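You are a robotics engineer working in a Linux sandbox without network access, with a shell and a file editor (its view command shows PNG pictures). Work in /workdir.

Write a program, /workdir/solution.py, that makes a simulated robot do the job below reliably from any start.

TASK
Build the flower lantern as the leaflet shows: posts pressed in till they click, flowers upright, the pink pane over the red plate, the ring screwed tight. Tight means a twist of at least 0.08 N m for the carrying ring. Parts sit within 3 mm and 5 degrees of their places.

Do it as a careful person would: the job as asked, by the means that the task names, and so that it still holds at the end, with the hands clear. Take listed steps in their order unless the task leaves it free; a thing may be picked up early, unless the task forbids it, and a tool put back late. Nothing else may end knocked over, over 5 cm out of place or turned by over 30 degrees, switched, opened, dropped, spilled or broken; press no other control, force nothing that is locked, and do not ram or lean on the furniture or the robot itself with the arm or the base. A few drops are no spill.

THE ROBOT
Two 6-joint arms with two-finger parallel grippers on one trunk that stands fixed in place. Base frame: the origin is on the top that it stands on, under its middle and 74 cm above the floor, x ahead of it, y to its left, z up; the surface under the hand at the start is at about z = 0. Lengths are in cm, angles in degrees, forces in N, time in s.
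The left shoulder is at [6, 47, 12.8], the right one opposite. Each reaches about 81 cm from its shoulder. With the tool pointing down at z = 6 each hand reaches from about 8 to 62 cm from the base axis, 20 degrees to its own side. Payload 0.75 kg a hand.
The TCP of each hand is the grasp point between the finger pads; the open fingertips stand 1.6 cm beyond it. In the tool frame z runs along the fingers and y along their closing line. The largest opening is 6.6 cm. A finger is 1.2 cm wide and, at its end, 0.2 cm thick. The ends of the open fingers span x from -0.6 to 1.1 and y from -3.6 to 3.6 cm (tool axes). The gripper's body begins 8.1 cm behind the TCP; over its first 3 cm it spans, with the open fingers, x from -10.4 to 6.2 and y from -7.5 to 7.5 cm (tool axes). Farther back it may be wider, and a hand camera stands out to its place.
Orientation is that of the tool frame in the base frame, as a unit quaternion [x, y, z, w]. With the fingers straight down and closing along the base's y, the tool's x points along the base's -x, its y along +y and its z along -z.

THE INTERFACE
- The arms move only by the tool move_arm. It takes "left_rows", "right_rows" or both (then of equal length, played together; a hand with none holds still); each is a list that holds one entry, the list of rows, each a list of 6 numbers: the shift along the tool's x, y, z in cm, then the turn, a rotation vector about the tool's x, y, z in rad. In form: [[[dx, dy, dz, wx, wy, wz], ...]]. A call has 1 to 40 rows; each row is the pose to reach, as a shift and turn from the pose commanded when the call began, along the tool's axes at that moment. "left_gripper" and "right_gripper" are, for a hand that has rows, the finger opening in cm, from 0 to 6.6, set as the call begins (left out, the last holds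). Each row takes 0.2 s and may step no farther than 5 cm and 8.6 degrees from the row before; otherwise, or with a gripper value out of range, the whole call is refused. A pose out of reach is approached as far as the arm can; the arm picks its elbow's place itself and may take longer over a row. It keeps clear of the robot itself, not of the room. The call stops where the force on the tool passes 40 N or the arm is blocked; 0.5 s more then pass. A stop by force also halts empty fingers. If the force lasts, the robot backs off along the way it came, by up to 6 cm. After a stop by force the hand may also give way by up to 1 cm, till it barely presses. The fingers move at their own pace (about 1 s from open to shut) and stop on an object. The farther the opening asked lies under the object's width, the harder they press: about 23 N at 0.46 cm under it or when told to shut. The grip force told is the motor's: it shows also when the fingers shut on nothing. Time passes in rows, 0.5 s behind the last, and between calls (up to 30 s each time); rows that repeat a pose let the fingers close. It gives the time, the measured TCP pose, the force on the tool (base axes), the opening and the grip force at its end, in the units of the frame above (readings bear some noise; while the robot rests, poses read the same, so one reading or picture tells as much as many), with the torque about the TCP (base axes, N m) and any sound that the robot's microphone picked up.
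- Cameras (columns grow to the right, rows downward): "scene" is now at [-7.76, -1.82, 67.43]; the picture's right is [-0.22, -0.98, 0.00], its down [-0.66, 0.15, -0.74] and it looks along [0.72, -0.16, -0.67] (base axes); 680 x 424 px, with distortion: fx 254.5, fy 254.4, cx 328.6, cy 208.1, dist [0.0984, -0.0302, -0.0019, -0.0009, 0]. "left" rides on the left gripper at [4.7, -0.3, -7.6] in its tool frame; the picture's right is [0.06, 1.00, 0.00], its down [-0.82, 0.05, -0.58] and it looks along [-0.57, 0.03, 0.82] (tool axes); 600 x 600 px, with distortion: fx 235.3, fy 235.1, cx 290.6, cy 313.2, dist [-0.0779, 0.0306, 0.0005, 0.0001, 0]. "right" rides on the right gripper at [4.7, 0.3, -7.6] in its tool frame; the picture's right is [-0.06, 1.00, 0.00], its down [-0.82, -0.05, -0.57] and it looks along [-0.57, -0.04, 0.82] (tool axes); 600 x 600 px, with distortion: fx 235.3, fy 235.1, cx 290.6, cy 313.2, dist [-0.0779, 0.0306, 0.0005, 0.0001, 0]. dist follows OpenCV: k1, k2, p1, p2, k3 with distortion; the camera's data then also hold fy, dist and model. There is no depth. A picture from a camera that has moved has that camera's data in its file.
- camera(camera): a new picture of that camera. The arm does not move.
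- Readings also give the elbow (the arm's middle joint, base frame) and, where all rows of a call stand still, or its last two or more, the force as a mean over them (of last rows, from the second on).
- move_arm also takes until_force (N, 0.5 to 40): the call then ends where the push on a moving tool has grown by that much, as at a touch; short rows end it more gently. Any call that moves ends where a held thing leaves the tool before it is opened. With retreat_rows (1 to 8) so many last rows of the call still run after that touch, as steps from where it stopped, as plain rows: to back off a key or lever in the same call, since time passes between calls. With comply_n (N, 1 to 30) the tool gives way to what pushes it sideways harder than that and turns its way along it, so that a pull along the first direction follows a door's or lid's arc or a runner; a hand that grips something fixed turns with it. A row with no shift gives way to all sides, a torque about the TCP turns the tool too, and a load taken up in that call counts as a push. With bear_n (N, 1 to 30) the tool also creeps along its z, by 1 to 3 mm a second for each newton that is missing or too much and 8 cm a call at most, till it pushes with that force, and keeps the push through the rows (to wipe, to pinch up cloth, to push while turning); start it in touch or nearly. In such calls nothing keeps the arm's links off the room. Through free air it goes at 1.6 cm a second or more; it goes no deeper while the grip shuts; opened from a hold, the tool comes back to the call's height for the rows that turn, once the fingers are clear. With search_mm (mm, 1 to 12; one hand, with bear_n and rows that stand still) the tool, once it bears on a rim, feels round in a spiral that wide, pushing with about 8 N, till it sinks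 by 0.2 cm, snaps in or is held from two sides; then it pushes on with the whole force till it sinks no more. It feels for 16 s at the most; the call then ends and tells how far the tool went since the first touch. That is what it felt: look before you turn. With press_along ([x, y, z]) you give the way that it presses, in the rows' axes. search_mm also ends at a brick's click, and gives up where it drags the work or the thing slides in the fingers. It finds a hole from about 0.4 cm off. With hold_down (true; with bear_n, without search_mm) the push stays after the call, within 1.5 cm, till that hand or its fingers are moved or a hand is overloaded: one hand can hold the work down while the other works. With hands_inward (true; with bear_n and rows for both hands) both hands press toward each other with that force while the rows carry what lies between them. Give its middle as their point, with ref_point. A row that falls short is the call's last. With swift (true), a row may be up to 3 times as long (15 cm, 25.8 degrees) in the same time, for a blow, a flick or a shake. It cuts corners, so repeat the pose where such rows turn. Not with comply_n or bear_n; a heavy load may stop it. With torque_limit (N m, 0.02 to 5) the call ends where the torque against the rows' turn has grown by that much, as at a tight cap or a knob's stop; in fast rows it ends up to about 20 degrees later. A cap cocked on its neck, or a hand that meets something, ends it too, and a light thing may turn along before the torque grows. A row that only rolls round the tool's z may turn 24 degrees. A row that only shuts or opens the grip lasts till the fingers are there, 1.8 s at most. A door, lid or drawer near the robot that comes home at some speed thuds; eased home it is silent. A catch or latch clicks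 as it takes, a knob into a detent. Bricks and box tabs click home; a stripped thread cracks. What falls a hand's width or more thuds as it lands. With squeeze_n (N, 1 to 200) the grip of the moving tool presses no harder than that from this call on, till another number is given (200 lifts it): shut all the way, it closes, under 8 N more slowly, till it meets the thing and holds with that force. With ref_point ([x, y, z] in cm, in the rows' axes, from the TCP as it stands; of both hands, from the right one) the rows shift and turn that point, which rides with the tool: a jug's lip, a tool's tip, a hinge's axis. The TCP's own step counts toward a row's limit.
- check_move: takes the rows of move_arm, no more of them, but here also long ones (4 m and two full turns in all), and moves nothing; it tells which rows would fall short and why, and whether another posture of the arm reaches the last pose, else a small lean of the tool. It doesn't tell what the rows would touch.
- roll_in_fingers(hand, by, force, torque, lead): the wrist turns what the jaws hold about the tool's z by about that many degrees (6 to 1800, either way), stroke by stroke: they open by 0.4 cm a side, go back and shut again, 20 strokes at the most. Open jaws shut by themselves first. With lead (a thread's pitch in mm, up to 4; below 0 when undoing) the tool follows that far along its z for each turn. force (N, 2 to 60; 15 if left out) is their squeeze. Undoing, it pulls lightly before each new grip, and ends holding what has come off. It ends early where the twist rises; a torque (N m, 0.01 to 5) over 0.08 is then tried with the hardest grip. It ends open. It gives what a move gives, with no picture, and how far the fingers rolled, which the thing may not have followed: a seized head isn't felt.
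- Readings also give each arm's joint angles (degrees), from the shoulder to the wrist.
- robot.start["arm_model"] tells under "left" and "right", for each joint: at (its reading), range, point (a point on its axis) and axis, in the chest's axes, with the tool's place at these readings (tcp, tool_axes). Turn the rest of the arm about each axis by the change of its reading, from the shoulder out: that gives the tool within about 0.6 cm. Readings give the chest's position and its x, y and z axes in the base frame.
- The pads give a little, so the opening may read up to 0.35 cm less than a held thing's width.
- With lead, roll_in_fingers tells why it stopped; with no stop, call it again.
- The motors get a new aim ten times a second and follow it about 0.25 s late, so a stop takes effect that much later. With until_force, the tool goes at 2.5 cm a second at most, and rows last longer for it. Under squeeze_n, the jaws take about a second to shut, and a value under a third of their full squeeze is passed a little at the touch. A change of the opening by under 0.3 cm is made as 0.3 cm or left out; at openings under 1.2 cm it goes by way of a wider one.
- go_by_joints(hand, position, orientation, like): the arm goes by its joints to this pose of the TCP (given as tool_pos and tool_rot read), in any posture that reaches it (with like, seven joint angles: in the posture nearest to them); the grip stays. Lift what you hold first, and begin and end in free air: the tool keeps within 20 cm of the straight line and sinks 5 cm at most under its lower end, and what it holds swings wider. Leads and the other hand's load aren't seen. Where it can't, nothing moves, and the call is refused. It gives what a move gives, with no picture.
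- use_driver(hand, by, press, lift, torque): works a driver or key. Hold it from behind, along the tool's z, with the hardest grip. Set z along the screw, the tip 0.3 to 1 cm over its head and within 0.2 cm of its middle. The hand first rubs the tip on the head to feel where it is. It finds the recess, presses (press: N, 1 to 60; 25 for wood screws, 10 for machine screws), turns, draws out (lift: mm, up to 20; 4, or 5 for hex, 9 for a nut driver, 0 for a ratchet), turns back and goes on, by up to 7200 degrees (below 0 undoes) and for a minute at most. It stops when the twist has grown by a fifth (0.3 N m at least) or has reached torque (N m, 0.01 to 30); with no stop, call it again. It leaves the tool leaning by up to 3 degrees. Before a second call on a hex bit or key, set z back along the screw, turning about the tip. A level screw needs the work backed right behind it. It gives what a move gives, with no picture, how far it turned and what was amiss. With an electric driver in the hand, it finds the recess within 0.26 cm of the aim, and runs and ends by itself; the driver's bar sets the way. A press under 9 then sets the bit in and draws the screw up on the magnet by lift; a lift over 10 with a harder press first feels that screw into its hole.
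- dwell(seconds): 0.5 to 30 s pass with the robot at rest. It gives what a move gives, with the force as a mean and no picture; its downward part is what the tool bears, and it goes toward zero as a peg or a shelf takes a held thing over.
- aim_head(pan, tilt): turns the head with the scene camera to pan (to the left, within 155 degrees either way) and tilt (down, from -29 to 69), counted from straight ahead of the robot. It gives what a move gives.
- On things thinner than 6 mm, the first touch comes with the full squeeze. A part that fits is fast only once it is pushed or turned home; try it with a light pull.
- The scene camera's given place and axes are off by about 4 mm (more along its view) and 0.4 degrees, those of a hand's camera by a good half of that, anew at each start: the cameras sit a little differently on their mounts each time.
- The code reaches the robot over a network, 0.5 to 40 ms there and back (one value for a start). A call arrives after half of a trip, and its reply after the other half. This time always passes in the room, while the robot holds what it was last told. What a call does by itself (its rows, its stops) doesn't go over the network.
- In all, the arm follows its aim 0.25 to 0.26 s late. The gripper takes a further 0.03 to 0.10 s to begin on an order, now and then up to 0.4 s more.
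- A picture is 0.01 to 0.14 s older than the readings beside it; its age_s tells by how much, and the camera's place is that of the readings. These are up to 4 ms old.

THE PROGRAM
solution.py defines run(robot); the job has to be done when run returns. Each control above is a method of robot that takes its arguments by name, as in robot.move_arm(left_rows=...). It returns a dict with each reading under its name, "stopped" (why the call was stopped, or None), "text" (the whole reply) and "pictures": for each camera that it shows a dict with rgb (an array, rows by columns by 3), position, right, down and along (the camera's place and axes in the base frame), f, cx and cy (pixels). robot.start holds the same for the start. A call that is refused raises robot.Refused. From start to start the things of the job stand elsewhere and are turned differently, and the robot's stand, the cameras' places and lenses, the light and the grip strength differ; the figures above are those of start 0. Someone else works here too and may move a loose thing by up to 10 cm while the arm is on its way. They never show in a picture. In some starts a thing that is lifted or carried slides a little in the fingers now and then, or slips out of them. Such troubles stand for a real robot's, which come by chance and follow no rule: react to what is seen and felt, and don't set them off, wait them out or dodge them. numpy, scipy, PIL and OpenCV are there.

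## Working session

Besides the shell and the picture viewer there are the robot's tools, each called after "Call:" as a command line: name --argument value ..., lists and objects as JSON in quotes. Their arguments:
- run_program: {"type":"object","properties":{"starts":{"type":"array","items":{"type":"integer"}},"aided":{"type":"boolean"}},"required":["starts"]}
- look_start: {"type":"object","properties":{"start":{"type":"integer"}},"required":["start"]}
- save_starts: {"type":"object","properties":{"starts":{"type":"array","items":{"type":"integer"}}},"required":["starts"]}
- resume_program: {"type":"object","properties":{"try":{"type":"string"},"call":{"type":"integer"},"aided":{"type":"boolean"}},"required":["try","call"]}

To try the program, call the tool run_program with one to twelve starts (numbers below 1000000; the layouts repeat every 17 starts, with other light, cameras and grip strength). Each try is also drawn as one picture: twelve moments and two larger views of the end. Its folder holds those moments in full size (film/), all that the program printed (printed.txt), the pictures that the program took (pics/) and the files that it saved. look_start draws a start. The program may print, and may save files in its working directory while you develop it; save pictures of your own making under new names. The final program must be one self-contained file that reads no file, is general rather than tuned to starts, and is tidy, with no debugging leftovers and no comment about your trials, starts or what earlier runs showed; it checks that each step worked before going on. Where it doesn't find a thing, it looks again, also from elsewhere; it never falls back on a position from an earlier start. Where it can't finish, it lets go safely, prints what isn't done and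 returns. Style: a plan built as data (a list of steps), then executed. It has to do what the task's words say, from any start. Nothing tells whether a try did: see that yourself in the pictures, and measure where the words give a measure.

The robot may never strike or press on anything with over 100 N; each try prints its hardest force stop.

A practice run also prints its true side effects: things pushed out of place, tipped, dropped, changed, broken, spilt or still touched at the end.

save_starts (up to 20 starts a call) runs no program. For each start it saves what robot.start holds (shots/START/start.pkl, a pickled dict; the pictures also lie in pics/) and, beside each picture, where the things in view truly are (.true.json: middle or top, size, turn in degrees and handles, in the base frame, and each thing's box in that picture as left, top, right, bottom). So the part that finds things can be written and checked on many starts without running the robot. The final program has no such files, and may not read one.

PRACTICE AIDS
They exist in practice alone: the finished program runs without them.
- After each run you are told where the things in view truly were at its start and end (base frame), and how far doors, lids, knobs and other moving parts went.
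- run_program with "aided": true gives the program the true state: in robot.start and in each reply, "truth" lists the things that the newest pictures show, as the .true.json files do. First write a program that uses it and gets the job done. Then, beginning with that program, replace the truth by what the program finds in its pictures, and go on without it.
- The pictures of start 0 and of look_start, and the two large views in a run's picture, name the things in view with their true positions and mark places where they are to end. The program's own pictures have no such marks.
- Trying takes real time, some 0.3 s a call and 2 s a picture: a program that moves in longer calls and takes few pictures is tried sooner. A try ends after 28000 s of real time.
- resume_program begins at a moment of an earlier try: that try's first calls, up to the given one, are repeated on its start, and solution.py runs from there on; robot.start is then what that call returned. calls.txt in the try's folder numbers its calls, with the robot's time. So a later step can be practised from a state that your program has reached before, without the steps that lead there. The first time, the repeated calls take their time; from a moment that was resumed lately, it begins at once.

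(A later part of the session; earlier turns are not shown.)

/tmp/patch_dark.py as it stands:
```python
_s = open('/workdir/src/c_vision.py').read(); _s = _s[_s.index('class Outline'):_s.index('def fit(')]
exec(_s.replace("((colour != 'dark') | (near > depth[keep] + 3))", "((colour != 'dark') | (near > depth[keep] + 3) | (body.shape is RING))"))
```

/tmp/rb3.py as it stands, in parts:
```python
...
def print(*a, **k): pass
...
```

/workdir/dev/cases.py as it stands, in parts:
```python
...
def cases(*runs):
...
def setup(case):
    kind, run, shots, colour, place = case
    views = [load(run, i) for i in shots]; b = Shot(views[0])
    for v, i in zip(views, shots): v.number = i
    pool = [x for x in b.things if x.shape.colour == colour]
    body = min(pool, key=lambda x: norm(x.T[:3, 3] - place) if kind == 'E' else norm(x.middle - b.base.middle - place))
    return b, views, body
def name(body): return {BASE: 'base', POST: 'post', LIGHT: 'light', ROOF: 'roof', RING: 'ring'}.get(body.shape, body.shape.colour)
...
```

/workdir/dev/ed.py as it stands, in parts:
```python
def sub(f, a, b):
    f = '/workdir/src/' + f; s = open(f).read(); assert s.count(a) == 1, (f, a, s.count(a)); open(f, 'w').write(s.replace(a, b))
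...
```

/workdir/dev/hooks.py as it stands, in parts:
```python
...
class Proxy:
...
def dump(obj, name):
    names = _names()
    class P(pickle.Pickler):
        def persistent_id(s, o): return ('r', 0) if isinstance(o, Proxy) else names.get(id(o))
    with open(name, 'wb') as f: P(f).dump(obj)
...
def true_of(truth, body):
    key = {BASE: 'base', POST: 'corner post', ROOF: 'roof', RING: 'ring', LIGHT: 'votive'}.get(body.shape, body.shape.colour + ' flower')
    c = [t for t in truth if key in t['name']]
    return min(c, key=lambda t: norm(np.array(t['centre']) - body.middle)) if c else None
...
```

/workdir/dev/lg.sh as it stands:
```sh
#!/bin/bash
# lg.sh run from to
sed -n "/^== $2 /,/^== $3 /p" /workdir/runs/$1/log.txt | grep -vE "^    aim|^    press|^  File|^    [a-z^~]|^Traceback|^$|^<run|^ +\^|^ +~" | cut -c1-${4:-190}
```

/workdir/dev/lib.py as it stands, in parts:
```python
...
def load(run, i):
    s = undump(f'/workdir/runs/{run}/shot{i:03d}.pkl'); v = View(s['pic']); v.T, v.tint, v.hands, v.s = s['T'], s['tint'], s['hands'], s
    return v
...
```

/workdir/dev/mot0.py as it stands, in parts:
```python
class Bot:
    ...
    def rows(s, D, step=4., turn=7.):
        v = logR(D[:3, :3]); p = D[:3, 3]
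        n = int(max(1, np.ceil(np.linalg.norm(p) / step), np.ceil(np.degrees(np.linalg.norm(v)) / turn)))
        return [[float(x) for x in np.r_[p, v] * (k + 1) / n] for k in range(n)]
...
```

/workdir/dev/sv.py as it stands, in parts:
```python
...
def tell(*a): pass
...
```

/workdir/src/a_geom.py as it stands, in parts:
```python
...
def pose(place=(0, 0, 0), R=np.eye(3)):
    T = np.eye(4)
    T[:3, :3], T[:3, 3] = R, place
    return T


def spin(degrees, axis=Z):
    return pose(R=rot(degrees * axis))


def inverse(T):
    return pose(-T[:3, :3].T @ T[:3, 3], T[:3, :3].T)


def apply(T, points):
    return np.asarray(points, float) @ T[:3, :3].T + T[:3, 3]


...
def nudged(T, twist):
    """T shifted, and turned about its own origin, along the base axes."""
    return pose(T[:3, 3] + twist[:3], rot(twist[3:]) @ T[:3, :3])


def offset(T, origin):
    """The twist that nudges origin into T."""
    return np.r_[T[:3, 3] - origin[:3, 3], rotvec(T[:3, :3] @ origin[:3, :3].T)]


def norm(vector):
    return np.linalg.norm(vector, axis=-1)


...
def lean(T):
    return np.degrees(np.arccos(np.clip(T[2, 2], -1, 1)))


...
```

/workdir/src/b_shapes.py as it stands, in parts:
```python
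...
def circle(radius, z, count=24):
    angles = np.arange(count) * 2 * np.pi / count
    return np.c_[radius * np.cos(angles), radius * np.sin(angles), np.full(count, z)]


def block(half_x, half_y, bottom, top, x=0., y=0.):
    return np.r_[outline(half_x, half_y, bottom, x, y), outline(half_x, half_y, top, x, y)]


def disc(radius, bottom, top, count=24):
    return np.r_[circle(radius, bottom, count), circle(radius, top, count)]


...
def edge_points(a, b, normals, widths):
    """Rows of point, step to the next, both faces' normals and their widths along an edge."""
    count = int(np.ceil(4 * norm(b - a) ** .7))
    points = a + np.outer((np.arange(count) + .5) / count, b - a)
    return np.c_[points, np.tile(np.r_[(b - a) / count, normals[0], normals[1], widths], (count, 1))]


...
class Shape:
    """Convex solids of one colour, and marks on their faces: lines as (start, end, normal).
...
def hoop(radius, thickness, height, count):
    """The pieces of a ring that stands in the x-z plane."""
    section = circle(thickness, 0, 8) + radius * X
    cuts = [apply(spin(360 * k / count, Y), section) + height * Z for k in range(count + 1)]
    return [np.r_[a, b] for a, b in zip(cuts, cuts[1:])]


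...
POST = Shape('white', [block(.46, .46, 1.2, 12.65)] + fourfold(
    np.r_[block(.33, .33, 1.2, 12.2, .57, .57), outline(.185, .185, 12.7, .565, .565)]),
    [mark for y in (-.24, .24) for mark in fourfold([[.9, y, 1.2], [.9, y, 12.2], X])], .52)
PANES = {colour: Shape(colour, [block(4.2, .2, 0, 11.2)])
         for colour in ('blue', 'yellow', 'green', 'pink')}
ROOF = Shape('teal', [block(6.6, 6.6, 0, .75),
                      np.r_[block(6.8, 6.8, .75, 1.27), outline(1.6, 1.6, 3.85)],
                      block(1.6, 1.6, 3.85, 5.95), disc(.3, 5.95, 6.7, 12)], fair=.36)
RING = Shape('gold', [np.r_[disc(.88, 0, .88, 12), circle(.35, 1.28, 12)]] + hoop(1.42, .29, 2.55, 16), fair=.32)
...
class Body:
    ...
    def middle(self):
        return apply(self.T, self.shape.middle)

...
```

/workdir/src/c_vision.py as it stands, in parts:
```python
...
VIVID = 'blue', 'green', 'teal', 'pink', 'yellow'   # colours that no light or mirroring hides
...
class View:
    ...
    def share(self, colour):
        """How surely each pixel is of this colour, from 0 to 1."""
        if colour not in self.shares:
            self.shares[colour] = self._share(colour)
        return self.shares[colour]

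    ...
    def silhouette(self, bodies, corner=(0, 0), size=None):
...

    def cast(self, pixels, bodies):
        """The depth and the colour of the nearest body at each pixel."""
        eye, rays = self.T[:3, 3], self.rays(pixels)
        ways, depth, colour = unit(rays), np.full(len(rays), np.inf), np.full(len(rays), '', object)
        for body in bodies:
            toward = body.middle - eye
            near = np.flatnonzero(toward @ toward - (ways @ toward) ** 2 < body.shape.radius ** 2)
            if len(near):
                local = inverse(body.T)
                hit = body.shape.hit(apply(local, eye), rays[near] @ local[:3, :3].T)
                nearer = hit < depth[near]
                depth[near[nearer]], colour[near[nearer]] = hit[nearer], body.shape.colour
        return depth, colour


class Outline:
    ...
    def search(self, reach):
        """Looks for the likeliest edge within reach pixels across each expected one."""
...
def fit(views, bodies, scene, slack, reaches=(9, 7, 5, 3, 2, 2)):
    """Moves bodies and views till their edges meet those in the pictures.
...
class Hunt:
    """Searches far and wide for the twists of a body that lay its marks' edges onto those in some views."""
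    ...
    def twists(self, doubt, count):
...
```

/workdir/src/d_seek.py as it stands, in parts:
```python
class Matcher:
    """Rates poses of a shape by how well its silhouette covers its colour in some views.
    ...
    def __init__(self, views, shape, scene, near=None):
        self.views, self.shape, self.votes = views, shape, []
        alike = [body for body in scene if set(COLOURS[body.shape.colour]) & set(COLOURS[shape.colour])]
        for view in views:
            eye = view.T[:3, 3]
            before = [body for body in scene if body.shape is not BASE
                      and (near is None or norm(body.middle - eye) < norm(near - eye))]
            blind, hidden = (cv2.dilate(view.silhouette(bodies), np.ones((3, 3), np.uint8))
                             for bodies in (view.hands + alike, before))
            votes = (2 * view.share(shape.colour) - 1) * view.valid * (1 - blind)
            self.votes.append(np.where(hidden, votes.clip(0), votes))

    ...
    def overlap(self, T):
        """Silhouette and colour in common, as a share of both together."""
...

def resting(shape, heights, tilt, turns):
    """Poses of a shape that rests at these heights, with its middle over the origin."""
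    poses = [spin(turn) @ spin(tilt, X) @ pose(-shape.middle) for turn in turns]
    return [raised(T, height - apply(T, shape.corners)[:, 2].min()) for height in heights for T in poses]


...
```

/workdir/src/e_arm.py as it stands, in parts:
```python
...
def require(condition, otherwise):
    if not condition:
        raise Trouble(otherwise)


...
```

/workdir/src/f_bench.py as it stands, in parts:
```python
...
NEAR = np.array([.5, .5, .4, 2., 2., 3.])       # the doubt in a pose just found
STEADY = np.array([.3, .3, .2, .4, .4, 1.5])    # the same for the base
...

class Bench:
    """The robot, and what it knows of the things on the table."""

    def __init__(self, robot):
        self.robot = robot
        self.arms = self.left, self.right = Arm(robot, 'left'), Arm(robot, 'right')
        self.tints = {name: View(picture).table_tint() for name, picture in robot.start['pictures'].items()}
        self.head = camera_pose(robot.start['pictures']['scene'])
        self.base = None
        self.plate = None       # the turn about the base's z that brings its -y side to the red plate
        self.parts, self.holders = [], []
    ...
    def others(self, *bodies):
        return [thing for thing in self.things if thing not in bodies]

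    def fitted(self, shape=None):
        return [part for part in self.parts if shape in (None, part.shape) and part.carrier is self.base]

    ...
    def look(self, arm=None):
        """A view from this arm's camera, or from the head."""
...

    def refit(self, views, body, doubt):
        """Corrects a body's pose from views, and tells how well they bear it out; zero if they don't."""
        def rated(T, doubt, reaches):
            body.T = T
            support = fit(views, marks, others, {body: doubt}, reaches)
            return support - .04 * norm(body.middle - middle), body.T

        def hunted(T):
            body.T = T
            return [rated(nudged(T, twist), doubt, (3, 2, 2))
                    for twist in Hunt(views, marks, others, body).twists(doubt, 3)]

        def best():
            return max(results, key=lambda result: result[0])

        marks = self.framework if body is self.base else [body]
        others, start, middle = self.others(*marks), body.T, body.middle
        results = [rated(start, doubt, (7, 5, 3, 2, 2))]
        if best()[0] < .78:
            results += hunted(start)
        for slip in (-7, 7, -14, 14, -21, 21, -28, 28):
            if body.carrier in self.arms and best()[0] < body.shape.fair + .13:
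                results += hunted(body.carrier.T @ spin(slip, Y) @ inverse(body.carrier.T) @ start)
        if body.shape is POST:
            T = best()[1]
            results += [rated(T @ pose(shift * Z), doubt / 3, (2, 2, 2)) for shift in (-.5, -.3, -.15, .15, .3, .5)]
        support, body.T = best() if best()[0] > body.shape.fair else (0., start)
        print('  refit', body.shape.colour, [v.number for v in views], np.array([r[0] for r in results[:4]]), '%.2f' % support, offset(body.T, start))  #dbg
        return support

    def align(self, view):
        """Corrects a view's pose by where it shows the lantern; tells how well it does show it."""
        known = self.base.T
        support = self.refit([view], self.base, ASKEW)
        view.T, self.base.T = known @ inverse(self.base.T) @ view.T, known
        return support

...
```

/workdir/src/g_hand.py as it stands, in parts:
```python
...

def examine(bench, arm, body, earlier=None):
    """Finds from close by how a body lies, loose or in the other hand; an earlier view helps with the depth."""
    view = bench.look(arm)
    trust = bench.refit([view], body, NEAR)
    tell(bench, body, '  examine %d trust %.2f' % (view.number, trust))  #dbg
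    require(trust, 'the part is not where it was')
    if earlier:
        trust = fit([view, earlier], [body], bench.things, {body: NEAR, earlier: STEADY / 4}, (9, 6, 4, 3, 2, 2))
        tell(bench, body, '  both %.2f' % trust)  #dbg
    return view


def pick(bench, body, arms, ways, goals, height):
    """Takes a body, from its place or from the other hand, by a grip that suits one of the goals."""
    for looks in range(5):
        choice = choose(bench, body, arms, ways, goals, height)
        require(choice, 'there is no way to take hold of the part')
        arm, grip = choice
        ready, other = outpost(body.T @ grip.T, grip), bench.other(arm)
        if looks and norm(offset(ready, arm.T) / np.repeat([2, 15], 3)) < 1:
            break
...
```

View /workdir/v/a.png

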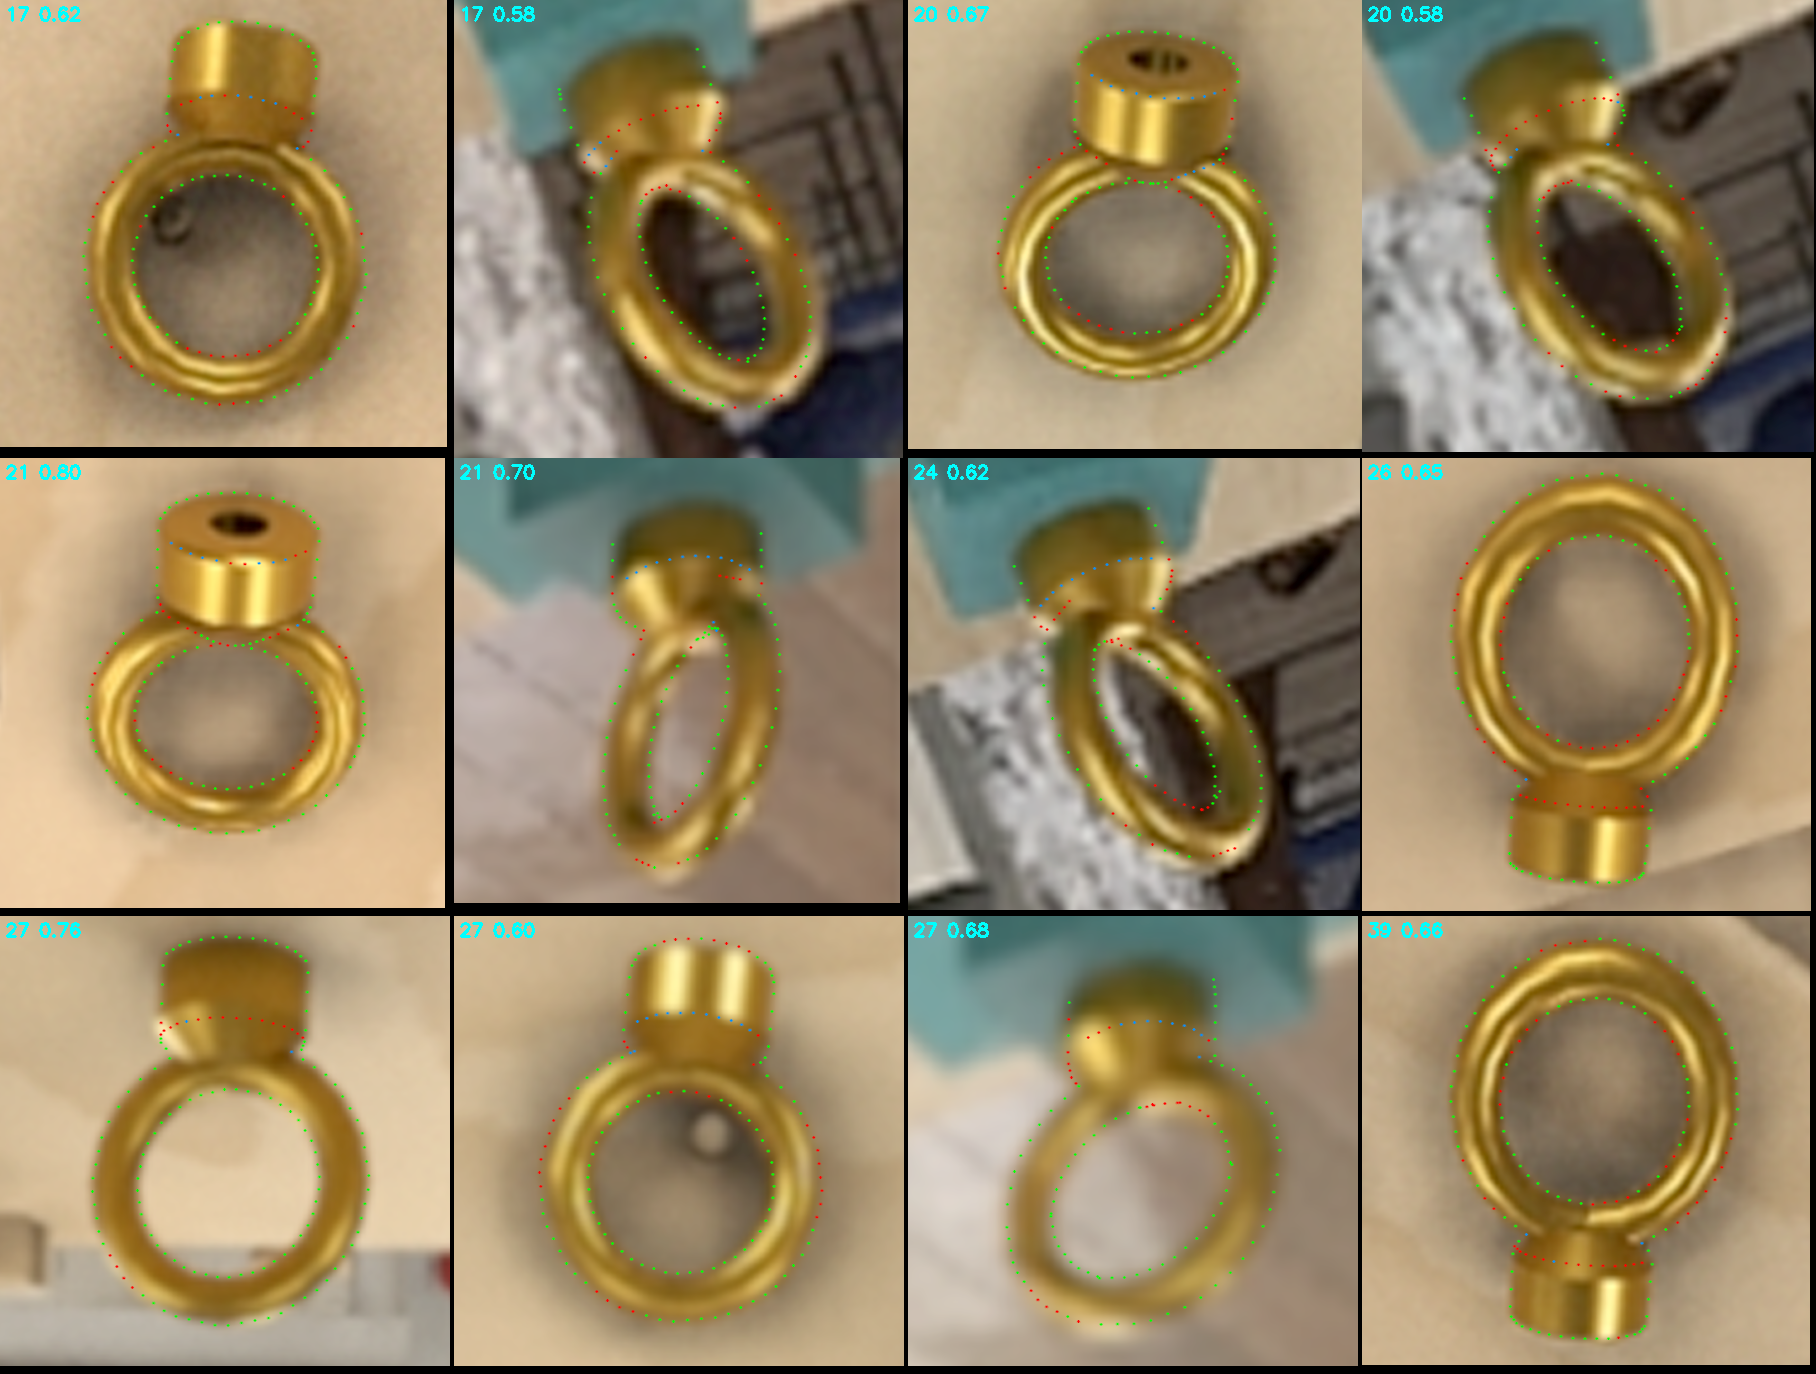

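```bash
cd /workdir; cat > /tmp/ringshape.py <<'EOF'
def ring_shape(R, r, h, a, b, cross=True):
    sh = Shape('gold', [np.r_[disc(a, 0, b, 12), circle(.35, b + .4, 12)]] + hoop(R, r, h, 16), fair=.32)
    if cross:
        section = circle(r, 0, 8) + R * X; ed = []
        for k in range(16):
            for j in (-2, -1, 0, 1):
                n = apply(spin(45 * j + 22.5), X); P = apply(spin(22.5 * k, Y), section[[j, j + 1]]) + h * Z
                if P[0, 2] > b + .5: ed.append(edge_points(*P, [apply(spin(22.5 * k + d, Y), n) for d in (-11.25, 11.25)], (1, 1)))
        sh.edges = np.vstack([sh.edges] + ed)
    return sh
def set_ring(*a, **k): RING.__dict__.update(ring_shape(*a, **k).__dict__)
EOF
cat > /tmp/p9.py <<'EOF'
exec(open('/workdir/dev/cases.py').read()); cv2.setNumThreads(1)
exec(open('/tmp/patch_dark.py').read()); exec(open('/tmp/ringshape.py').read())
refs=pickle.load(open('/tmp/ringref_0.pkl','rb'))+pickle.load(open('/tmp/ringref_1.pkl','rb'))
data=[(setup(c),Tb,Tv,T) for c,Tb,Tv,T in refs[::2]]
def ev(p, cross=True):
    set_ring(*p, cross=cross); out=[]
    for (b,views,body),Tb,Tv,T in data:
        b.base.T,views[1].T,body.T=Tb,Tv,T
        s=fit(views,[body],b.things,{body:NEAR,views[1]:STEADY/4},(4,3,2,2)); t=true_of(views[1].s['truth'],body); roof=b.fitted(ROOF)[0]; tr=true_of(views[1].s['truth'],roof)
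        out.append((s, lean(body.T)-t['tilt'], abs(lean(body.T)-t['tilt']), apply(body.T,2.15*Z)[2]-roof.middle[2]-t['centre'][2]+tr['centre'][2]))
    o=np.array(out); print(p, cross, 'support %.3f lean bias %.1f abs %.1f z %.2f +- %.2f'%(*o.mean(0),o[:,3].std()),flush=True); return o[:,0].mean()
p0=(1.42,.29,2.55,.88,.88)
if sys.argv[1]=='0':
    ev(p0,False); ev(p0)
    for p in [(1.5,.3,2.5,.9,.9),(1.5,.3,2.6,.9,.9),(1.5,.3,2.7,.9,.9),(1.46,.3,2.6,.9,.9),(1.46,.3,2.7,.9,.9)]: ev(p)
else:
    for p in [(1.42,.29,2.65,.88,.88),(1.5,.27,2.6,.9,.9),(1.5,.33,2.6,.9,.9),(1.5,.3,2.6,.9,1.),(1.5,.3,2.6,.9,.8),(1.5,.3,2.6,.85,.9),(1.55,.3,2.6,.9,.9)]: ev(p)
EOF
python3 /tmp/p9.py 0 > /tmp/o0 & python3 /tmp/p9.py 1 > /tmp/o1; wait; cat /tmp/o0 /tmp/o1
```

```text
(1.42, 0.29, 2.55, 0.88, 0.88) False support 0.583 lean bias 0.5 abs 1.4 z 0.02 +- 0.07
(1.42, 0.29, 2.55, 0.88, 0.88) True support 0.555 lean bias 0.6 abs 1.5 z -0.00 +- 0.08
(1.5, 0.3, 2.5, 0.9, 0.9) True support 0.520 lean bias 0.5 abs 1.5 z -0.01 +- 0.10
(1.5, 0.3, 2.6, 0.9, 0.9) True support 0.527 lean bias 0.6 abs 1.6 z -0.01 +- 0.10
(1.5, 0.3, 2.7, 0.9, 0.9) True support 0.521 lean bias 0.6 abs 1.6 z -0.06 +- 0.09
(1.46, 0.3, 2.6, 0.9, 0.9) True support 0.540 lean bias 0.7 abs 1.6 z -0.01 +- 0.09
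(1.46, 0.3, 2.7, 0.9, 0.9) True support 0.535 lean bias 0.6 abs 1.6 z -0.08 +- 0.09
(1.42, 0.29, 2.65, 0.88, 0.88) True support 0.552 lean bias 0.7 abs 1.5 z -0.04 +- 0.08
(1.5, 0.27, 2.6, 0.9, 0.9) True support 0.528 lean bias 0.8 abs 1.5 z 0.01 +- 0.07
(1.5, 0.33, 2.6, 0.9, 0.9) True support 0.467 lean bias 0.5 abs 1.7 z -0.02 +- 0.10
(1.5, 0.3, 2.6, 0.9, 1.0) True support 0.522 lean bias 0.6 abs 1.6 z -0.00 +- 0.12
(1.5, 0.3, 2.6, 0.9, 0.8) True support 0.543 lean bias 0.6 abs 1.6 z -0.01 +- 0.07
(1.5, 0.3, 2.6, 0.85, 0.9) True support 0.517 lean bias 0.4 abs 1.5 z -0.02 +- 0.10
(1.55, 0.3, 2.6, 0.9, 0.9) True support 0.505 lean bias 0.6 abs 1.7 z -0.02 +- 0.10
```

```bash
cd /workdir; cat > /tmp/p10.py <<'EOF'
exec(open('/workdir/dev/cases.py').read()); cv2.setNumThreads(1)
exec(open('/tmp/ringshape.py').read())
_s = open('/workdir/src/d_seek.py').read(); _s = _s[:_s.index('def resting')]
exec(_s.replace("(view.hands + alike, before)", "(alike, view.hands + before)"))
if 'd' in sys.argv[1]: exec(open('/tmp/patch_dark.py').read())
if 'x' in sys.argv[1]: set_ring(1.42,.29,2.55,.88,.88)
refs=pickle.load(open('/tmp/ringref_0.pkl','rb'))+pickle.load(open('/tmp/ringref_1.pkl','rb')); out=[]
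for c,Tb,Tv,T in refs:
    b,views,body=setup(c); b.base.T,views[1].T,body.T=Tb,Tv,T; hand=body.carrier.T; others=b.others(body); m=Matcher(views,RING,others,body.middle); rows=[]
    for a,dz in itertools.product((0,-8,8,-16,16,-24,24),(0,.5,-.5,1)):
        body.T=hand@spin(a,Y)@pose(-dz*Z)@inverse(hand)@T
        s=fit(views,[body],others,{body:NEAR},(5,3,2,2))
        cover=[(v.silhouette([body])*v.share('gold')).sum()+1 for v in views]
        o=offset(body.T,T); rows.append((norm(o[:3]),norm(o[3:5]),s,m.overlap(body.T),*np.log(cover)))
    out.append(np.array(rows))
pickle.dump(out,open('/tmp/p10_%s.pkl'%sys.argv[1],'wb'))
EOF
(python3 /tmp/p10.py n; python3 /tmp/p10.py x) & (python3 /tmp/p10.py d; python3 /tmp/p10.py dx); wait
cat > /tmp/a10.py <<'EOF'
import pickle, numpy as np
np.set_printoptions(precision=2,suppress=True)
for v in ('n','d','x','dx'):
    out=pickle.load(open('/tmp/p10_%s.pkl'%v,'rb'))
    for w in [(1,0,0,0),(0,1,0,0),(1,1,0,0),(1,2,0,0),(1,0,.5,.5),(1,0,0,1),(1,0,1,0),(1,1,.5,.5)]:
        marg=[];errs=[]
        for r in out:
            s=r[:,2:]@w; wrong=(r[:,0]>.35)|(r[:,1]>6.5); marg.append((s[~wrong].max(initial=-9)-s[wrong].max(initial=-9))/sum(w[:2])); errs.append(r[s.argmax(),0])
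        print(v,w,'lost',(np.array(marg)<0).sum(),'margin',np.percentile(marg,[0,10,50]),'err',np.percentile(errs,[50,90,100]))
EOF
python3 /tmp/a10.py
```

```text
n (1, 0, 0, 0) lost 27 margin [-0.11 -0.06  0.01] err [0.02 1.11 1.36]
n (0, 1, 0, 0) lost 23 margin [-0.06 -0.02  0.01] err [0.22 0.32 0.65]
n (1, 1, 0, 0) lost 10 margin [-0.06 -0.03  0.02] err [0.01 0.33 1.18]
n (1, 2, 0, 0) lost 8 margin [-0.06 -0.02  0.02] err [0.01 0.3  0.65]
n (1, 0, 0.5, 0.5) lost 5 margin [-0.08  0.    0.06] err [0.01 0.17 0.45]
n (1, 0, 0, 1) lost 7 margin [-0.08 -0.01  0.07] err [0.01 0.18 0.45]
n (1, 0, 1, 0) lost 17 margin [-0.18 -0.06  0.02] err [0.01 1.13 1.31]
n (1, 1, 0.5, 0.5) lost 8 margin [-0.06 -0.02  0.04] err [0.01 0.3  0.65]
d (1, 0, 0, 0) lost 24 margin [-0.08 -0.04  0.01] err [0.19 0.79 1.22]
d (0, 1, 0, 0) lost 23 margin [-0.07 -0.02  0.01] err [0.25 0.39 0.78]
d (1, 1, 0, 0) lost 12 margin [-0.06 -0.02  0.02] err [0.03 0.38 0.78]
d (1, 2, 0, 0) lost 12 margin [-0.06 -0.02  0.02] err [0.03 0.38 0.78]
d (1, 0, 0.5, 0.5) lost 10 margin [-0.04 -0.02  0.05] err [0.02 0.27 0.47]
d (1, 0, 0, 1) lost 9 margin [-0.05 -0.02  0.05] err [0.02 0.25 0.47]
d (1, 0, 1, 0) lost 11 margin [-0.08 -0.02  0.05] err [0.02 0.39 1.13]
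d (1, 1, 0.5, 0.5) lost 12 margin [-0.04 -0.01  0.04] err [0.03 0.36 0.52]
x (1, 0, 0, 0) lost 16 margin [-0.11 -0.03  0.02] err [0.05 1.12 1.29]
x (0, 1, 0, 0) lost 26 margin [-0.07 -0.03  0.  ] err [0.28 0.43 0.66]
x (1, 1, 0, 0) lost 13 margin [-0.05 -0.02  0.02] err [0.04 0.4  1.14]
x (1, 2, 0, 0) lost 17 margin [-0.06 -0.02  0.01] err [0.06 0.41 0.66]
x (1, 0, 0.5, 0.5) lost 6 margin [-0.05 -0.01  0.07] err [0.04 0.24 0.59]
x (1, 0, 0, 1) lost 10 margin [-0.06 -0.01  0.06] err [0.04 0.3  0.43]
x (1, 0, 1, 0) lost 17 margin [-0.16 -0.05  0.03] err [0.06 1.14 1.24]
x (1, 1, 0.5, 0.5) lost 11 margin [-0.04 -0.02  0.02] err [0.04 0.38 0.62]
dx (1, 0, 0, 0) lost 26 margin [-0.08 -0.03  0.  ] err [0.23 1.   1.28]
dx (0, 1, 0, 0) lost 27 margin [-0.08 -0.02  0.  ] err [0.28 0.45 0.71]
dx (1, 1, 0, 0) lost 19 margin [-0.07 -0.02  0.01] err [0.09 0.43 0.67]
dx (1, 2, 0, 0) lost 20 margin [-0.07 -0.02  0.01] err [0.17 0.43 0.71]
dx (1, 0, 0.5, 0.5) lost 11 margin [-0.07 -0.01  0.04] err [0.05 0.35 0.45]
dx (1, 0, 0, 1) lost 12 margin [-0.06 -0.02  0.04] err [0.07 0.35 0.45]
dx (1, 0, 1, 0) lost 11 margin [-0.07 -0.02  0.04] err [0.05 0.36 1.28]
dx (1, 1, 0.5, 0.5) lost 14 margin [-0.06 -0.02  0.03] err [0.07 0.37 0.47]
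```

```bash
cd /workdir; bash dev/lg.sh 033_start27 roof above_ring 200 | grep -v "refit" | head -30; echo; bash dev/lg.sh 033_start24 ring tight 200 | grep -E "turned|twist|STOP" | tail -12; grep -E "^    twist" runs/033_start24/log.txt | head -20; bash dev/lg.sh 033_start26 survey base 200 | grep -v refit | head -12
```

```text
== roof call 654 clock 972 real 2156 cpu 197
  choose left cost 2.30 tilt 57 heading -6
  examine 142 trust 0.75 gold [40.69 31.19  1.05] yaw 98.5 lean 0.8 | true c [40.4, 31.5, 3.1] yaw 97.0 tilt 0 foot [0.9, 5.2] dxy [ 0.27 -0.3 ]
  choose left cost 1.85 tilt 57 heading -7
  examine 143 trust 0.76 gold [40.64 31.18  1.04] yaw 97.4 lean 1.3 | true c [40.4, 31.5, 3.1] yaw 97.0 tilt 0 foot [0.9, 5.2] dxy [ 0.29 -0.32]
  both 0.76 gold [40.66 31.17  1.03] yaw 97.0 lean 1.2 | true c [40.4, 31.5, 3.1] yaw 97.0 tilt 0 foot [0.9, 5.2] dxy [ 0.31 -0.32]
  at grasp [-0.01 -0.06  0.27 -0.11 -0.22 -0.29]
  gap 0.28 31.1 [ 0.04 -0.13  0.46 -0.04 -0.48 -0.5 ]
Trouble in trying to set the ring on its stud: the fingers have missed the part
== trouble672 call 672 clock 1004 real 2199 cpu 203
again 0.22 gold [40.57 31.16  0.98] yaw 173.3 lean 0.3 | true c [40.4, 31.4, 3.1] yaw 173.0 tilt 0 foot [0.9, 5.2] dxy [ 0.16 -0.24]
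  choose left cost 0.73 tilt 50 heading -97
  examine 151 trust 0.70 gold [40.64 31.24  0.98] yaw 172.9 lean 1.6 | true c [40.4, 31.4, 3.1] yaw 173.0 tilt 0 foot [0.9, 5.2] dxy [ 0.25 -0.22]
  choose left cost 0.30 tilt 48 heading -97
  examine 152 trust 0.71 gold [40.64 31.27  1.01] yaw 173.6 lean 1.2 | true c [40.4, 31.4, 3.1] yaw 173.0 tilt 0 foot [0.9, 5.2] dxy [ 0.24 -0.18]
  both 0.70 gold [40.64 31.26  1.  ] yaw 173.3 lean 1.6 | true c [40.4, 31.4, 3.1] yaw 173.0 tilt 0 foot [0.9, 5.2] dxy [ 0.24 -0.2 ]
  at grasp [-0.09 -0.04  0.07 -0.38  0.03 -0.37]
  gap 3.19 31.3 [-0.08 -0.02  0.05 -0.08  0.44 -0.03]
  examine 153 trust 0.58 gold [40.48 32.9   2.03] yaw 177.0 lean 90.7 | true c [40.1, 31.1, 1.5] yaw 177.0 tilt 101 foot [0.2, 2.9] dxy [ 0.27 -0.33]
  choose left cost 0.65 tilt 4 heading -93
  examine 154 trust 0.62 gold [40.47 32.88  1.7 ] yaw 176.5 lean 99.2 | true c [40.1, 31.1, 1.5] yaw 177.0 tilt 101 foot [0.2, 2.9] dxy [ 0.25 -0.32]
  choose left cost 0.32 tilt 5 heading -93
  examine 155 trust 0.61 gold [40.47 32.95  1.9 ] yaw 176.6 lean 100.8 | true c [40.1, 31.1, 1.5] yaw 177.0 tilt 101 foot [0.2, 2.9] dxy [ 0.26 -0.23]
  both 0.65 gold [40.47 32.97  2.01] yaw 176.5 lean 101.8 | true c [40.1, 31.1, 1.5] yaw 177.0 tilt 101 foot [0.2, 2.9] dxy [ 0.25 -0.21]
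  at grasp [ 0.04 -0.04  0.12 -0.25 -0.28 -0.31]
  gap 1.68 31.2 [-0.02 -0.08  0.02 -0.24  0.04 -0.13]
  choose right cost 3.00 tilt 36 heading -22
  examine 156 trust 0.68 gold [38.05 -0.32 18.43] yaw 152.1 lean 34.8 | true c [37.4, -1.0, 20.1] yaw 151.0 tilt 35 foot [17.8, 22.4] dxy [ 0.08 -0.39]
  choose right cost 2.86 tilt 35 heading -28
  examine 157 trust 0.76 gold [37.92 -0.46 18.71] yaw 151.6 lean 35.2 | true c [37.4, -1.0, 20.1] yaw 151.0 tilt 35 foot [17.8, 22.4] dxy [-0.06 -0.53]

  turned 180 twist 0.03 [ 0.25  1.08 -0.04 -0.1  -0.07  0.5 ] [ 39.64 -10.88  23.12]
  turned 179 twist 0.03 [ 0.21  1.09 -0.05  0.06  0.33  0.57] [ 39.53 -10.91  22.92]
  turned 180 twist 0.02 [ 0.29  1.2  -0.46  0.04  0.58  0.63] [ 39.59 -10.82  23.13]
  turned 179 twist 0.08 [ 0.13  0.64  0.73 -0.09 -0.49  0.7 ] [ 39.58 -10.28  22.74]
  turned 179 twist -0.00 [ 0.16  0.61  0.79  0.13 -0.63  0.61] [39.47 -9.93 22.7 ]
  turned 179 twist 0.05 [ 0.29  0.69  0.64  0.17 -0.43  0.73] [ 39.43 -10.07  22.21]
  turned 179 twist 0.16 [ 0.33  0.66  0.45  0.06 -0.39  1.41] [ 39.44 -10.1   22.68]
    twist 0.14 wind 1.30 q 87.4 22.676954110870934
    twist 0.14 wind 1.03 q 89.1 22.65645299442902
    twist 0.12 wind 0.99 q 90.7 22.656063010249724
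    twist 0.08 wind 0.77 q 92.4 22.65039109431114
    twist 0.15 wind 1.40 q 93.3 22.639786633974218
    twist 0.02 wind 0.99 q 95.2 22.65343316466364
    twist 0.15 wind 1.23 q 96.4 22.64576568682444
    twist 0.16 wind 1.17 q 98.0 22.647911661450603
    twist 0.15 wind 1.18 q 99.5 22.631790816493293
    twist 0.22 wind 1.28 q 100.9 22.63412397583544
    twist 0.18 wind 1.10 q 102.6 22.63397784510178
== survey call 64 clock 117 real 451 cpu 41
  choose right cost 0.72 tilt 19 heading 61
  examine 21 trust 0.73 wood [48.96 -4.81  0.21] yaw 60.8 lean 1.1 | true c [49.6, -4.9, 1.2] yaw 61.0 tilt 0 foot [0.0, 2.4] dxy [-0.61  0.09]
  choose right cost 0.32 tilt 20 heading 60
  examine 22 trust 0.74 wood [48.99 -4.78  0.22] yaw 60.8 lean 1.3 | true c [49.6, -4.9, 1.2] yaw 61.0 tilt 0 foot [0.0, 2.4] dxy [-0.58  0.11]
  both 0.74 wood [48.99 -4.78  0.22] yaw 60.8 lean 1.2 | true c [49.6, -4.9, 1.2] yaw 61.0 tilt 0 foot [0.0, 2.4] dxy [-0.59  0.11]
  at grasp [-0.1   0.06 -0.07  0.01  0.08  0.22]
  gap 4.9 30.4 [-0.01  0.01  0.15  0.12 -0.14  0.35]
   [78] STOP stopped in row 10 (right hand): the held thing left the tool; the commanded pose is now the measured one
Trouble in trying to bring the base to the workplace: the part has slipped from the fingers
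                 for twist in between(np.zeros(6), offset(b, a), np.repeat([step, 3 * step], 3))], **options)
== trouble78 call 78 clock 155 real 521 cpu 43
```

```bash
cd /workdir; cat dev/ed.py; cat > /tmp/e1.py <<'EOF'
exec(open('/workdir/dev/ed.py').read())
sub('c_vision', '''    def cast(self, pixels, bodies):''', '''    def cover(self, body):
        """The logarithm of how much of its colour a body's silhouette takes in, if that colour stands out."""
        colour = body.shape.colour
        return np.log((self.silhouette([body]) * self.share(colour)).sum() + 50) if colour in (*VIVID, 'gold') else 0.

    def cast(self, pixels, bodies):''')
s = open('/workdir/src/f_bench.py').read()
a, b = s.index('    def refit(self'), s.index('    def align(self')
s = s[:a] + '''    def refit(self, views, body, doubt):
        """Corrects a body's pose from views, and tells how well they bear it out; zero if they don't."""
        def attempt(T, doubt, reaches):
            body.T = T
            support = fit(views, marks, others, {body: doubt}, reaches) - .04 * norm(body.middle - middle)
            cover = np.mean([view.cover(marks[0]) for view in views])
            results.append(Result(support + cover - .003 * norm(offset(body.T, start)[3:]), support, body.T))

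        def hunt(T):
            body.T = T
            for twist in Hunt(views, marks, others, body).twists(doubt, 3):
                attempt(nudged(T, twist), doubt, (3, 2, 2))

        def best():
            return max(results, key=lambda result: result.merit)

        marks = self.framework if body is self.base else [body]
        others, start, middle, results = self.others(*marks), body.T, body.middle, []
        attempt(start, doubt, (7, 5, 3, 2, 2))
        if best().support < .78:
            hunt(start)
        for slip in (-7, 7, -14, 14, -21, 21, -28, 28) if body.carrier in self.arms else ():
            slipped = body.carrier.T @ spin(slip, Y) @ inverse(body.carrier.T) @ start
            if best().support < body.shape.fair + .13:
                hunt(slipped)
            elif body.shape is RING:
                attempt(slipped, doubt, (5, 3, 2, 2))
        if body.shape is POST:
            T = best().T
            for shift in (-.5, -.3, -.15, .15, .3, .5):
                attempt(T @ pose(shift * Z), doubt / 3, (2, 2, 2))
        _, support, body.T = best() if best().support > body.shape.fair else (0., 0., start)
        print('  refit', body.shape.colour, [v.number for v in views], np.array([r[1] for r in results[:4]]), '%.2f' % support, offset(body.T, start))  #dbg
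        return support

''' + s[b:]
s = s.replace('''

class Bench:''', '''Result = collections.namedtuple('Result', 'merit support T')


class Bench:''', 1)
open('/workdir/src/f_bench.py', 'w').write(s)
s = open('/workdir/src/g_hand.py').read()
a, b = s.index('def examine('), s.index('def pick(')
s = s[:a] + '''def examine(bench, arm, body, earlier=None):
    """Finds from close by how a body lies, loose or in the other hand; an earlier view helps with the depth."""
    view = bench.look(arm)
    if earlier:
        bench.refit([view, earlier], body, NEAR)
        fit([view, earlier], [body], bench.things, {body: NEAR, earlier: STEADY / 4}, (4, 3, 2, 2))
    trust = bench.refit([view], body, NEAR / 10 if earlier else NEAR)
    tell(bench, body, '  examine %d trust %.2f' % (view.number, trust))  #dbg
    require(trust, 'the part is not where it was')
    return view


''' + s[b:]
open('/workdir/src/g_hand.py', 'w').write(s)
EOF
python3 /tmp/e1.py
cat > /tmp/p11.py <<'EOF'
exec(open('/workdir/dev/cases.py').read()); cv2.setNumThreads(1)
import builtins
def print(*a, **k): pass
part=int(sys.argv[1]); out=[]
if len(sys.argv)>3: 
    for sh in PANES.values(): sh.__dict__.update(Shape(sh.colour,[block(4.2,float(sys.argv[3]),0,11.2)]).__dict__)
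cs=[c for c in cases('033') if c[0]=='E']; pairs=[]
for a,c in zip(cs,cs[1:]):
    if a[1]==c[1] and re.search(r'examine %d trust.*\n  both'%c[2][0],open('/workdir/runs/%s/log.txt'%c[1]).read()) and re.search(sys.argv[2],c[3]): pairs.append((a,c))
for k,(a,c) in enumerate(pairs):
    if k%2!=part: continue
    b,(v1,),body=setup(a); b2,(v2,),_=setup(c); t=true_of(v2.s['truth'],body)
    if not t: continue
    old=np.array(re.search(r'examine %d trust.*\n  both .*dxy \[(.*)\]'%c[2][0],open('/workdir/runs/%s/log.txt'%c[1]).read())[1].split(),float)
    try:
        b.v=v1; examine(b,None,body); e1=body.middle-t['centre']; b.v=v2; examine(b,None,body,v1); e2=body.middle-t['centre']
        r=b.refit([v2],body,NEAR/10)
    except Trouble: builtins.print('trouble',a,c); continue
    out.append((c[1],c[2][0],('pane' if body.shape in PANES.values() else name(body))+('_held' if body.carrier else ''),r,e1,e2,old))
pickle.dump(out,open('/tmp/p11_%d.pkl'%part,'wb'))
EOF
cat > /tmp/p11.sh <<'EOF'
python3 /tmp/p11.py 0 $@ & python3 /tmp/p11.py 1 $@; wait
python3 -c "
import pickle, numpy as np
np.set_printoptions(precision=2,suppress=True)
d=[x for k in '01' for x in pickle.load(open('/tmp/p11_%s.pkl'%k,'rb'))]
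for w in sorted({x[2] for x in d}):
  e=[x for x in d if x[2]==w]; print(w,len(e),'trust',np.percentile([x[3] for x in e],[0,10,50]))
  for n,k in (('first',4),('both',5),('old',6)): a=np.array([x[k] for x in e]); print('   ',n,a.mean(0),a.std(0),a.min(0),a.max(0))
"
EOF
time bash /tmp/p11.sh .
```

```text
def sub(f, a, b):
    f = '/workdir/src/' + f; s = open(f).read(); assert s.count(a) == 1, (f, a, s.count(a)); open(f, 'w').write(s.replace(a, b))
def span(f, a, b, new):
    "replace from a up to (not including) b"
    f = '/workdir/src/' + f; s = open(f).read(); assert s.count(a) == 1, (f, a, s.count(a)); i = s.index(a); j = s.index(b, i + 1) if b else len(s); open(f, 'w').write(s[:i] + new + s[j:])
base 14 trust [0.7  0.71 0.74]
    first [ 0.14 -0.09  0.13] [0.58 0.32 0.07] [-0.61 -0.5  -0.01] [1.34 0.54 0.24]
    both [ 0.14 -0.1   0.13] [0.57 0.33 0.08] [-0.6  -0.52 -0.02] [1.31 0.53 0.27]
    old [ 0.14 -0.1 ] [0.57 0.33] [-0.6  -0.52] [1.31 0.53]
light 14 trust [0.58 0.62 0.68]
    first [-0.03  0.11  0.08] [0.34 0.33 0.15] [-0.6  -0.43 -0.23] [0.53 0.55 0.32]
    both [-0.02  0.13  0.1 ] [0.35 0.31 0.14] [-0.63 -0.35 -0.21] [0.57 0.53 0.32]
    old [-0.02  0.13] [0.35 0.31] [-0.63 -0.35] [0.57 0.53]
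pane 35 trust [0.55 0.66 0.76]
    first [ 0.24 -0.64  0.27] [0.38 0.68 0.27] [-0.35 -1.81 -0.11] [1.25 0.42 0.97]
    both [-0.02 -0.74  0.24] [0.28 0.69 0.27] [-0.47 -2.72 -0.2 ] [0.57 0.43 1.03]
    old [-0.02 -0.74] [0.28 0.69] [-0.47 -2.72] [0.57 0.43]
pane_held 36 trust [0.64 0.73 0.8 ]
    first [-0.03  0.07 -0.02] [0.48 0.34 0.15] [-0.71 -0.46 -0.32] [0.75 0.77 0.32]
    both [-0.12  0.1  -0.07] [0.49 0.36 0.14] [-0.81 -0.52 -0.4 ] [0.61 0.7  0.14]
    old [-0.12  0.1 ] [0.49 0.36] [-0.81 -0.51] [0.62 0.7 ]
post 44 trust [0.69 0.74 0.83]
    first [ 0.02 -0.01  0.65] [0.41 0.28 0.26] [-0.82 -0.51 -0.21] [0.68 0.42 0.95]
    both [ 0.02 -0.02  0.67] [0.42 0.28 0.28] [-0.84 -0.5  -0.31] [0.69 0.4  0.99]
    old [ 0.02 -0.02] [0.42 0.28] [-0.84 -0.5 ] [0.69 0.4 ]
ring 10 trust [0.6  0.63 0.72]
    first [-0.02 -0.08  0.14] [0.21 0.29 0.24] [-0.32 -0.32 -0.15] [0.27 0.52 0.65]
    both [-0.01 -0.07  0.15] [0.21 0.3  0.2 ] [-0.33 -0.41 -0.04] [0.31 0.5  0.69]
    old [-0.01 -0.07] [0.21 0.3 ] [-0.33 -0.41] [0.31 0.5 ]
ring_held 7 trust [0.61 0.64 0.68]
    first [-0.08 -0.14  0.08] [0.58 0.23 0.15] [-0.66 -0.43 -0.23] [0.89 0.24 0.28]
    both [-0.13 -0.24  0.18] [0.58 0.28 0.13] [-0.74 -0.6  -0.06] [0.9  0.18 0.28]
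    old [-0.13 -0.24] [0.58 0.27] [-0.72 -0.61] [0.9  0.18]
roof 7 trust [0.65 0.67 0.75]
    first [-0.17 -0.06 -0.02] [0.4  0.35 0.27] [-0.78 -0.39 -0.64] [0.61 0.48 0.21]
    both [-0.13 -0.07 -0.03] [0.39 0.35 0.28] [-0.72 -0.43 -0.68] [0.62 0.47 0.19]
    old [-0.13 -0.07] [0.39 0.35] [-0.72 -0.43] [0.62 0.47]Traceback (most recent call last):
  File "/tmp/e1.py", line 2, in <module>
    sub('c_vision', '''    def cast(self, pixels, bodies):''', '''    def cover(self, body):
    ~~~^^^^^^^^^^^^^^^^^^^^^^^^^^^^^^^^^^^^^^^^^^^^^^^^^^^^^^^^^^^^^^^^^^^^^^^^^^^^^^^^^^^^^
            """The logarithm of how much of its colour a body's silhouette takes in, if that colour stands out."""
            ^^^^^^^^^^^^^^^^^^^^^^^^^^^^^^^^^^^^^^^^^^^^^^^^^^^^^^^^^^^^^^^^^^^^^^^^^^^^^^^^^^^^^^^^^^^^^^^^^^^^^^
    ...<2 lines>...
    
    
        def cast(self, pixels, bodies):''')
        ^^^^^^^^^^^^^^^^^^^^^^^^^^^^^^^^^^^
  File "<string>", line 2, in sub
FileNotFoundError: [Errno 2] No such file or directory: '/workdir/src/c_vision'

real	1m32.274s
user	2m53.033s
sys	0m1.799s
```

```bash
cd /workdir; sed -i "s/sub('c_vision'/sub('c_vision.py'/" /tmp/e1.py; python3 /tmp/e1.py && bash /tmp/p11.sh . | grep -v old; bash /tmp/p11.sh 'blue|green|pink|yellow' .185 | grep -v old
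```

```text
base 14 trust [0.69 0.71 0.74]
    first [ 0.14 -0.09  0.13] [0.58 0.32 0.07] [-0.61 -0.5  -0.01] [1.34 0.54 0.24]
    both [ 0.14 -0.1   0.13] [0.57 0.33 0.08] [-0.6  -0.52 -0.02] [1.31 0.53 0.28]
light 14 trust [0.58 0.63 0.68]
    first [-0.03  0.11  0.08] [0.34 0.33 0.15] [-0.6  -0.43 -0.23] [0.53 0.55 0.32]
    both [-0.02  0.13  0.09] [0.35 0.31 0.14] [-0.63 -0.35 -0.21] [0.57 0.55 0.32]
pane 35 trust [0.58 0.65 0.72]
    first [ 0.15 -0.36  0.23] [0.33 0.55 0.26] [-0.36 -1.65 -0.11] [0.9  0.42 0.97]
    both [ 0.03 -0.08  0.18] [0.29 0.31 0.23] [-0.41 -0.79 -0.13] [0.82 0.49 0.83]
pane_held 36 trust [0.65 0.72 0.81]
    first [-0.03  0.07 -0.02] [0.48 0.34 0.15] [-0.71 -0.46 -0.32] [0.75 0.77 0.32]
    both [-0.11  0.08 -0.01] [0.49 0.37 0.14] [-0.8  -0.53 -0.37] [0.62 0.81 0.24]
post 44 trust [0.69 0.74 0.83]
    first [ 0.02 -0.01  0.65] [0.41 0.28 0.26] [-0.82 -0.51 -0.21] [0.68 0.42 0.95]
    both [ 0.02 -0.02  0.67] [0.42 0.28 0.28] [-0.84 -0.5  -0.31] [0.69 0.4  0.99]
ring 10 trust [0.59 0.63 0.72]
    first [-0.02 -0.08  0.14] [0.21 0.29 0.24] [-0.32 -0.32 -0.15] [0.27 0.52 0.65]
    both [-0.01 -0.07  0.15] [0.21 0.29 0.2 ] [-0.33 -0.41 -0.04] [0.27 0.49 0.69]
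ring_held 7 trust [0.61 0.63 0.69]
    first [-0.08 -0.14  0.08] [0.58 0.23 0.15] [-0.66 -0.43 -0.23] [0.89 0.24 0.28]
    both [-0.15 -0.23  0.18] [0.57 0.28 0.08] [-0.74 -0.6   0.04] [0.88 0.19 0.28]
roof 7 trust [0.66 0.67 0.75]
    first [-0.17 -0.06 -0.02] [0.4  0.35 0.27] [-0.78 -0.39 -0.64] [0.61 0.48 0.21]
    both [-0.13 -0.07 -0.03] [0.39 0.35 0.27] [-0.71 -0.43 -0.65] [0.62 0.47 0.19]
pane 35 trust [0.65 0.73 0.8 ]
    first [ 0.11 -0.19  0.21] [0.31 0.38 0.24] [-0.37 -1.17 -0.11] [0.89 0.43 0.92]
    both [ 0.02 -0.03  0.18] [0.29 0.31 0.24] [-0.42 -0.72 -0.14] [0.69 0.62 0.9 ]
pane_held 36 trust [0.72 0.78 0.9 ]
    first [-0.07 -0.01  0.1 ] [0.48 0.33 0.13] [-0.77 -0.55 -0.17] [0.68 0.67 0.35]
    both [-0.11 -0.    0.08] [0.49 0.35 0.1 ] [-0.79 -0.59 -0.15] [0.62 0.56 0.26]
```

```bash
cd /workdir; grep -n "def cover" src/c_vision.py; grep -n "Result" src/f_bench.py | head -3; bash /tmp/p11.sh 'blue|green|pink|yellow' .175 | grep -v old
```

```text
120:    def cover(self, body):
13:Result = collections.namedtuple('Result', 'merit support T')
155:            results.append(Result(support + cover - .003 * norm(offset(body.T, start)[3:]), support, body.T))
pane 35 trust [0.6 0.7 0.8]
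    first [ 0.09 -0.16  0.21] [0.31 0.37 0.24] [-0.38 -1.18 -0.1 ] [0.88 0.44 0.92]
    both [ 0.03 -0.02  0.19] [0.3  0.31 0.24] [-0.43 -0.65 -0.14] [0.81 0.64 0.88]
pane_held 36 trust [0.7  0.78 0.91]
    first [-0.1  -0.05  0.17] [0.48 0.33 0.12] [-0.81 -0.62 -0.1 ] [0.66 0.56 0.43]
    both [-0.11 -0.04  0.13] [0.49 0.34 0.1 ] [-0.79 -0.61 -0.09] [0.64 0.54 0.3 ]
```

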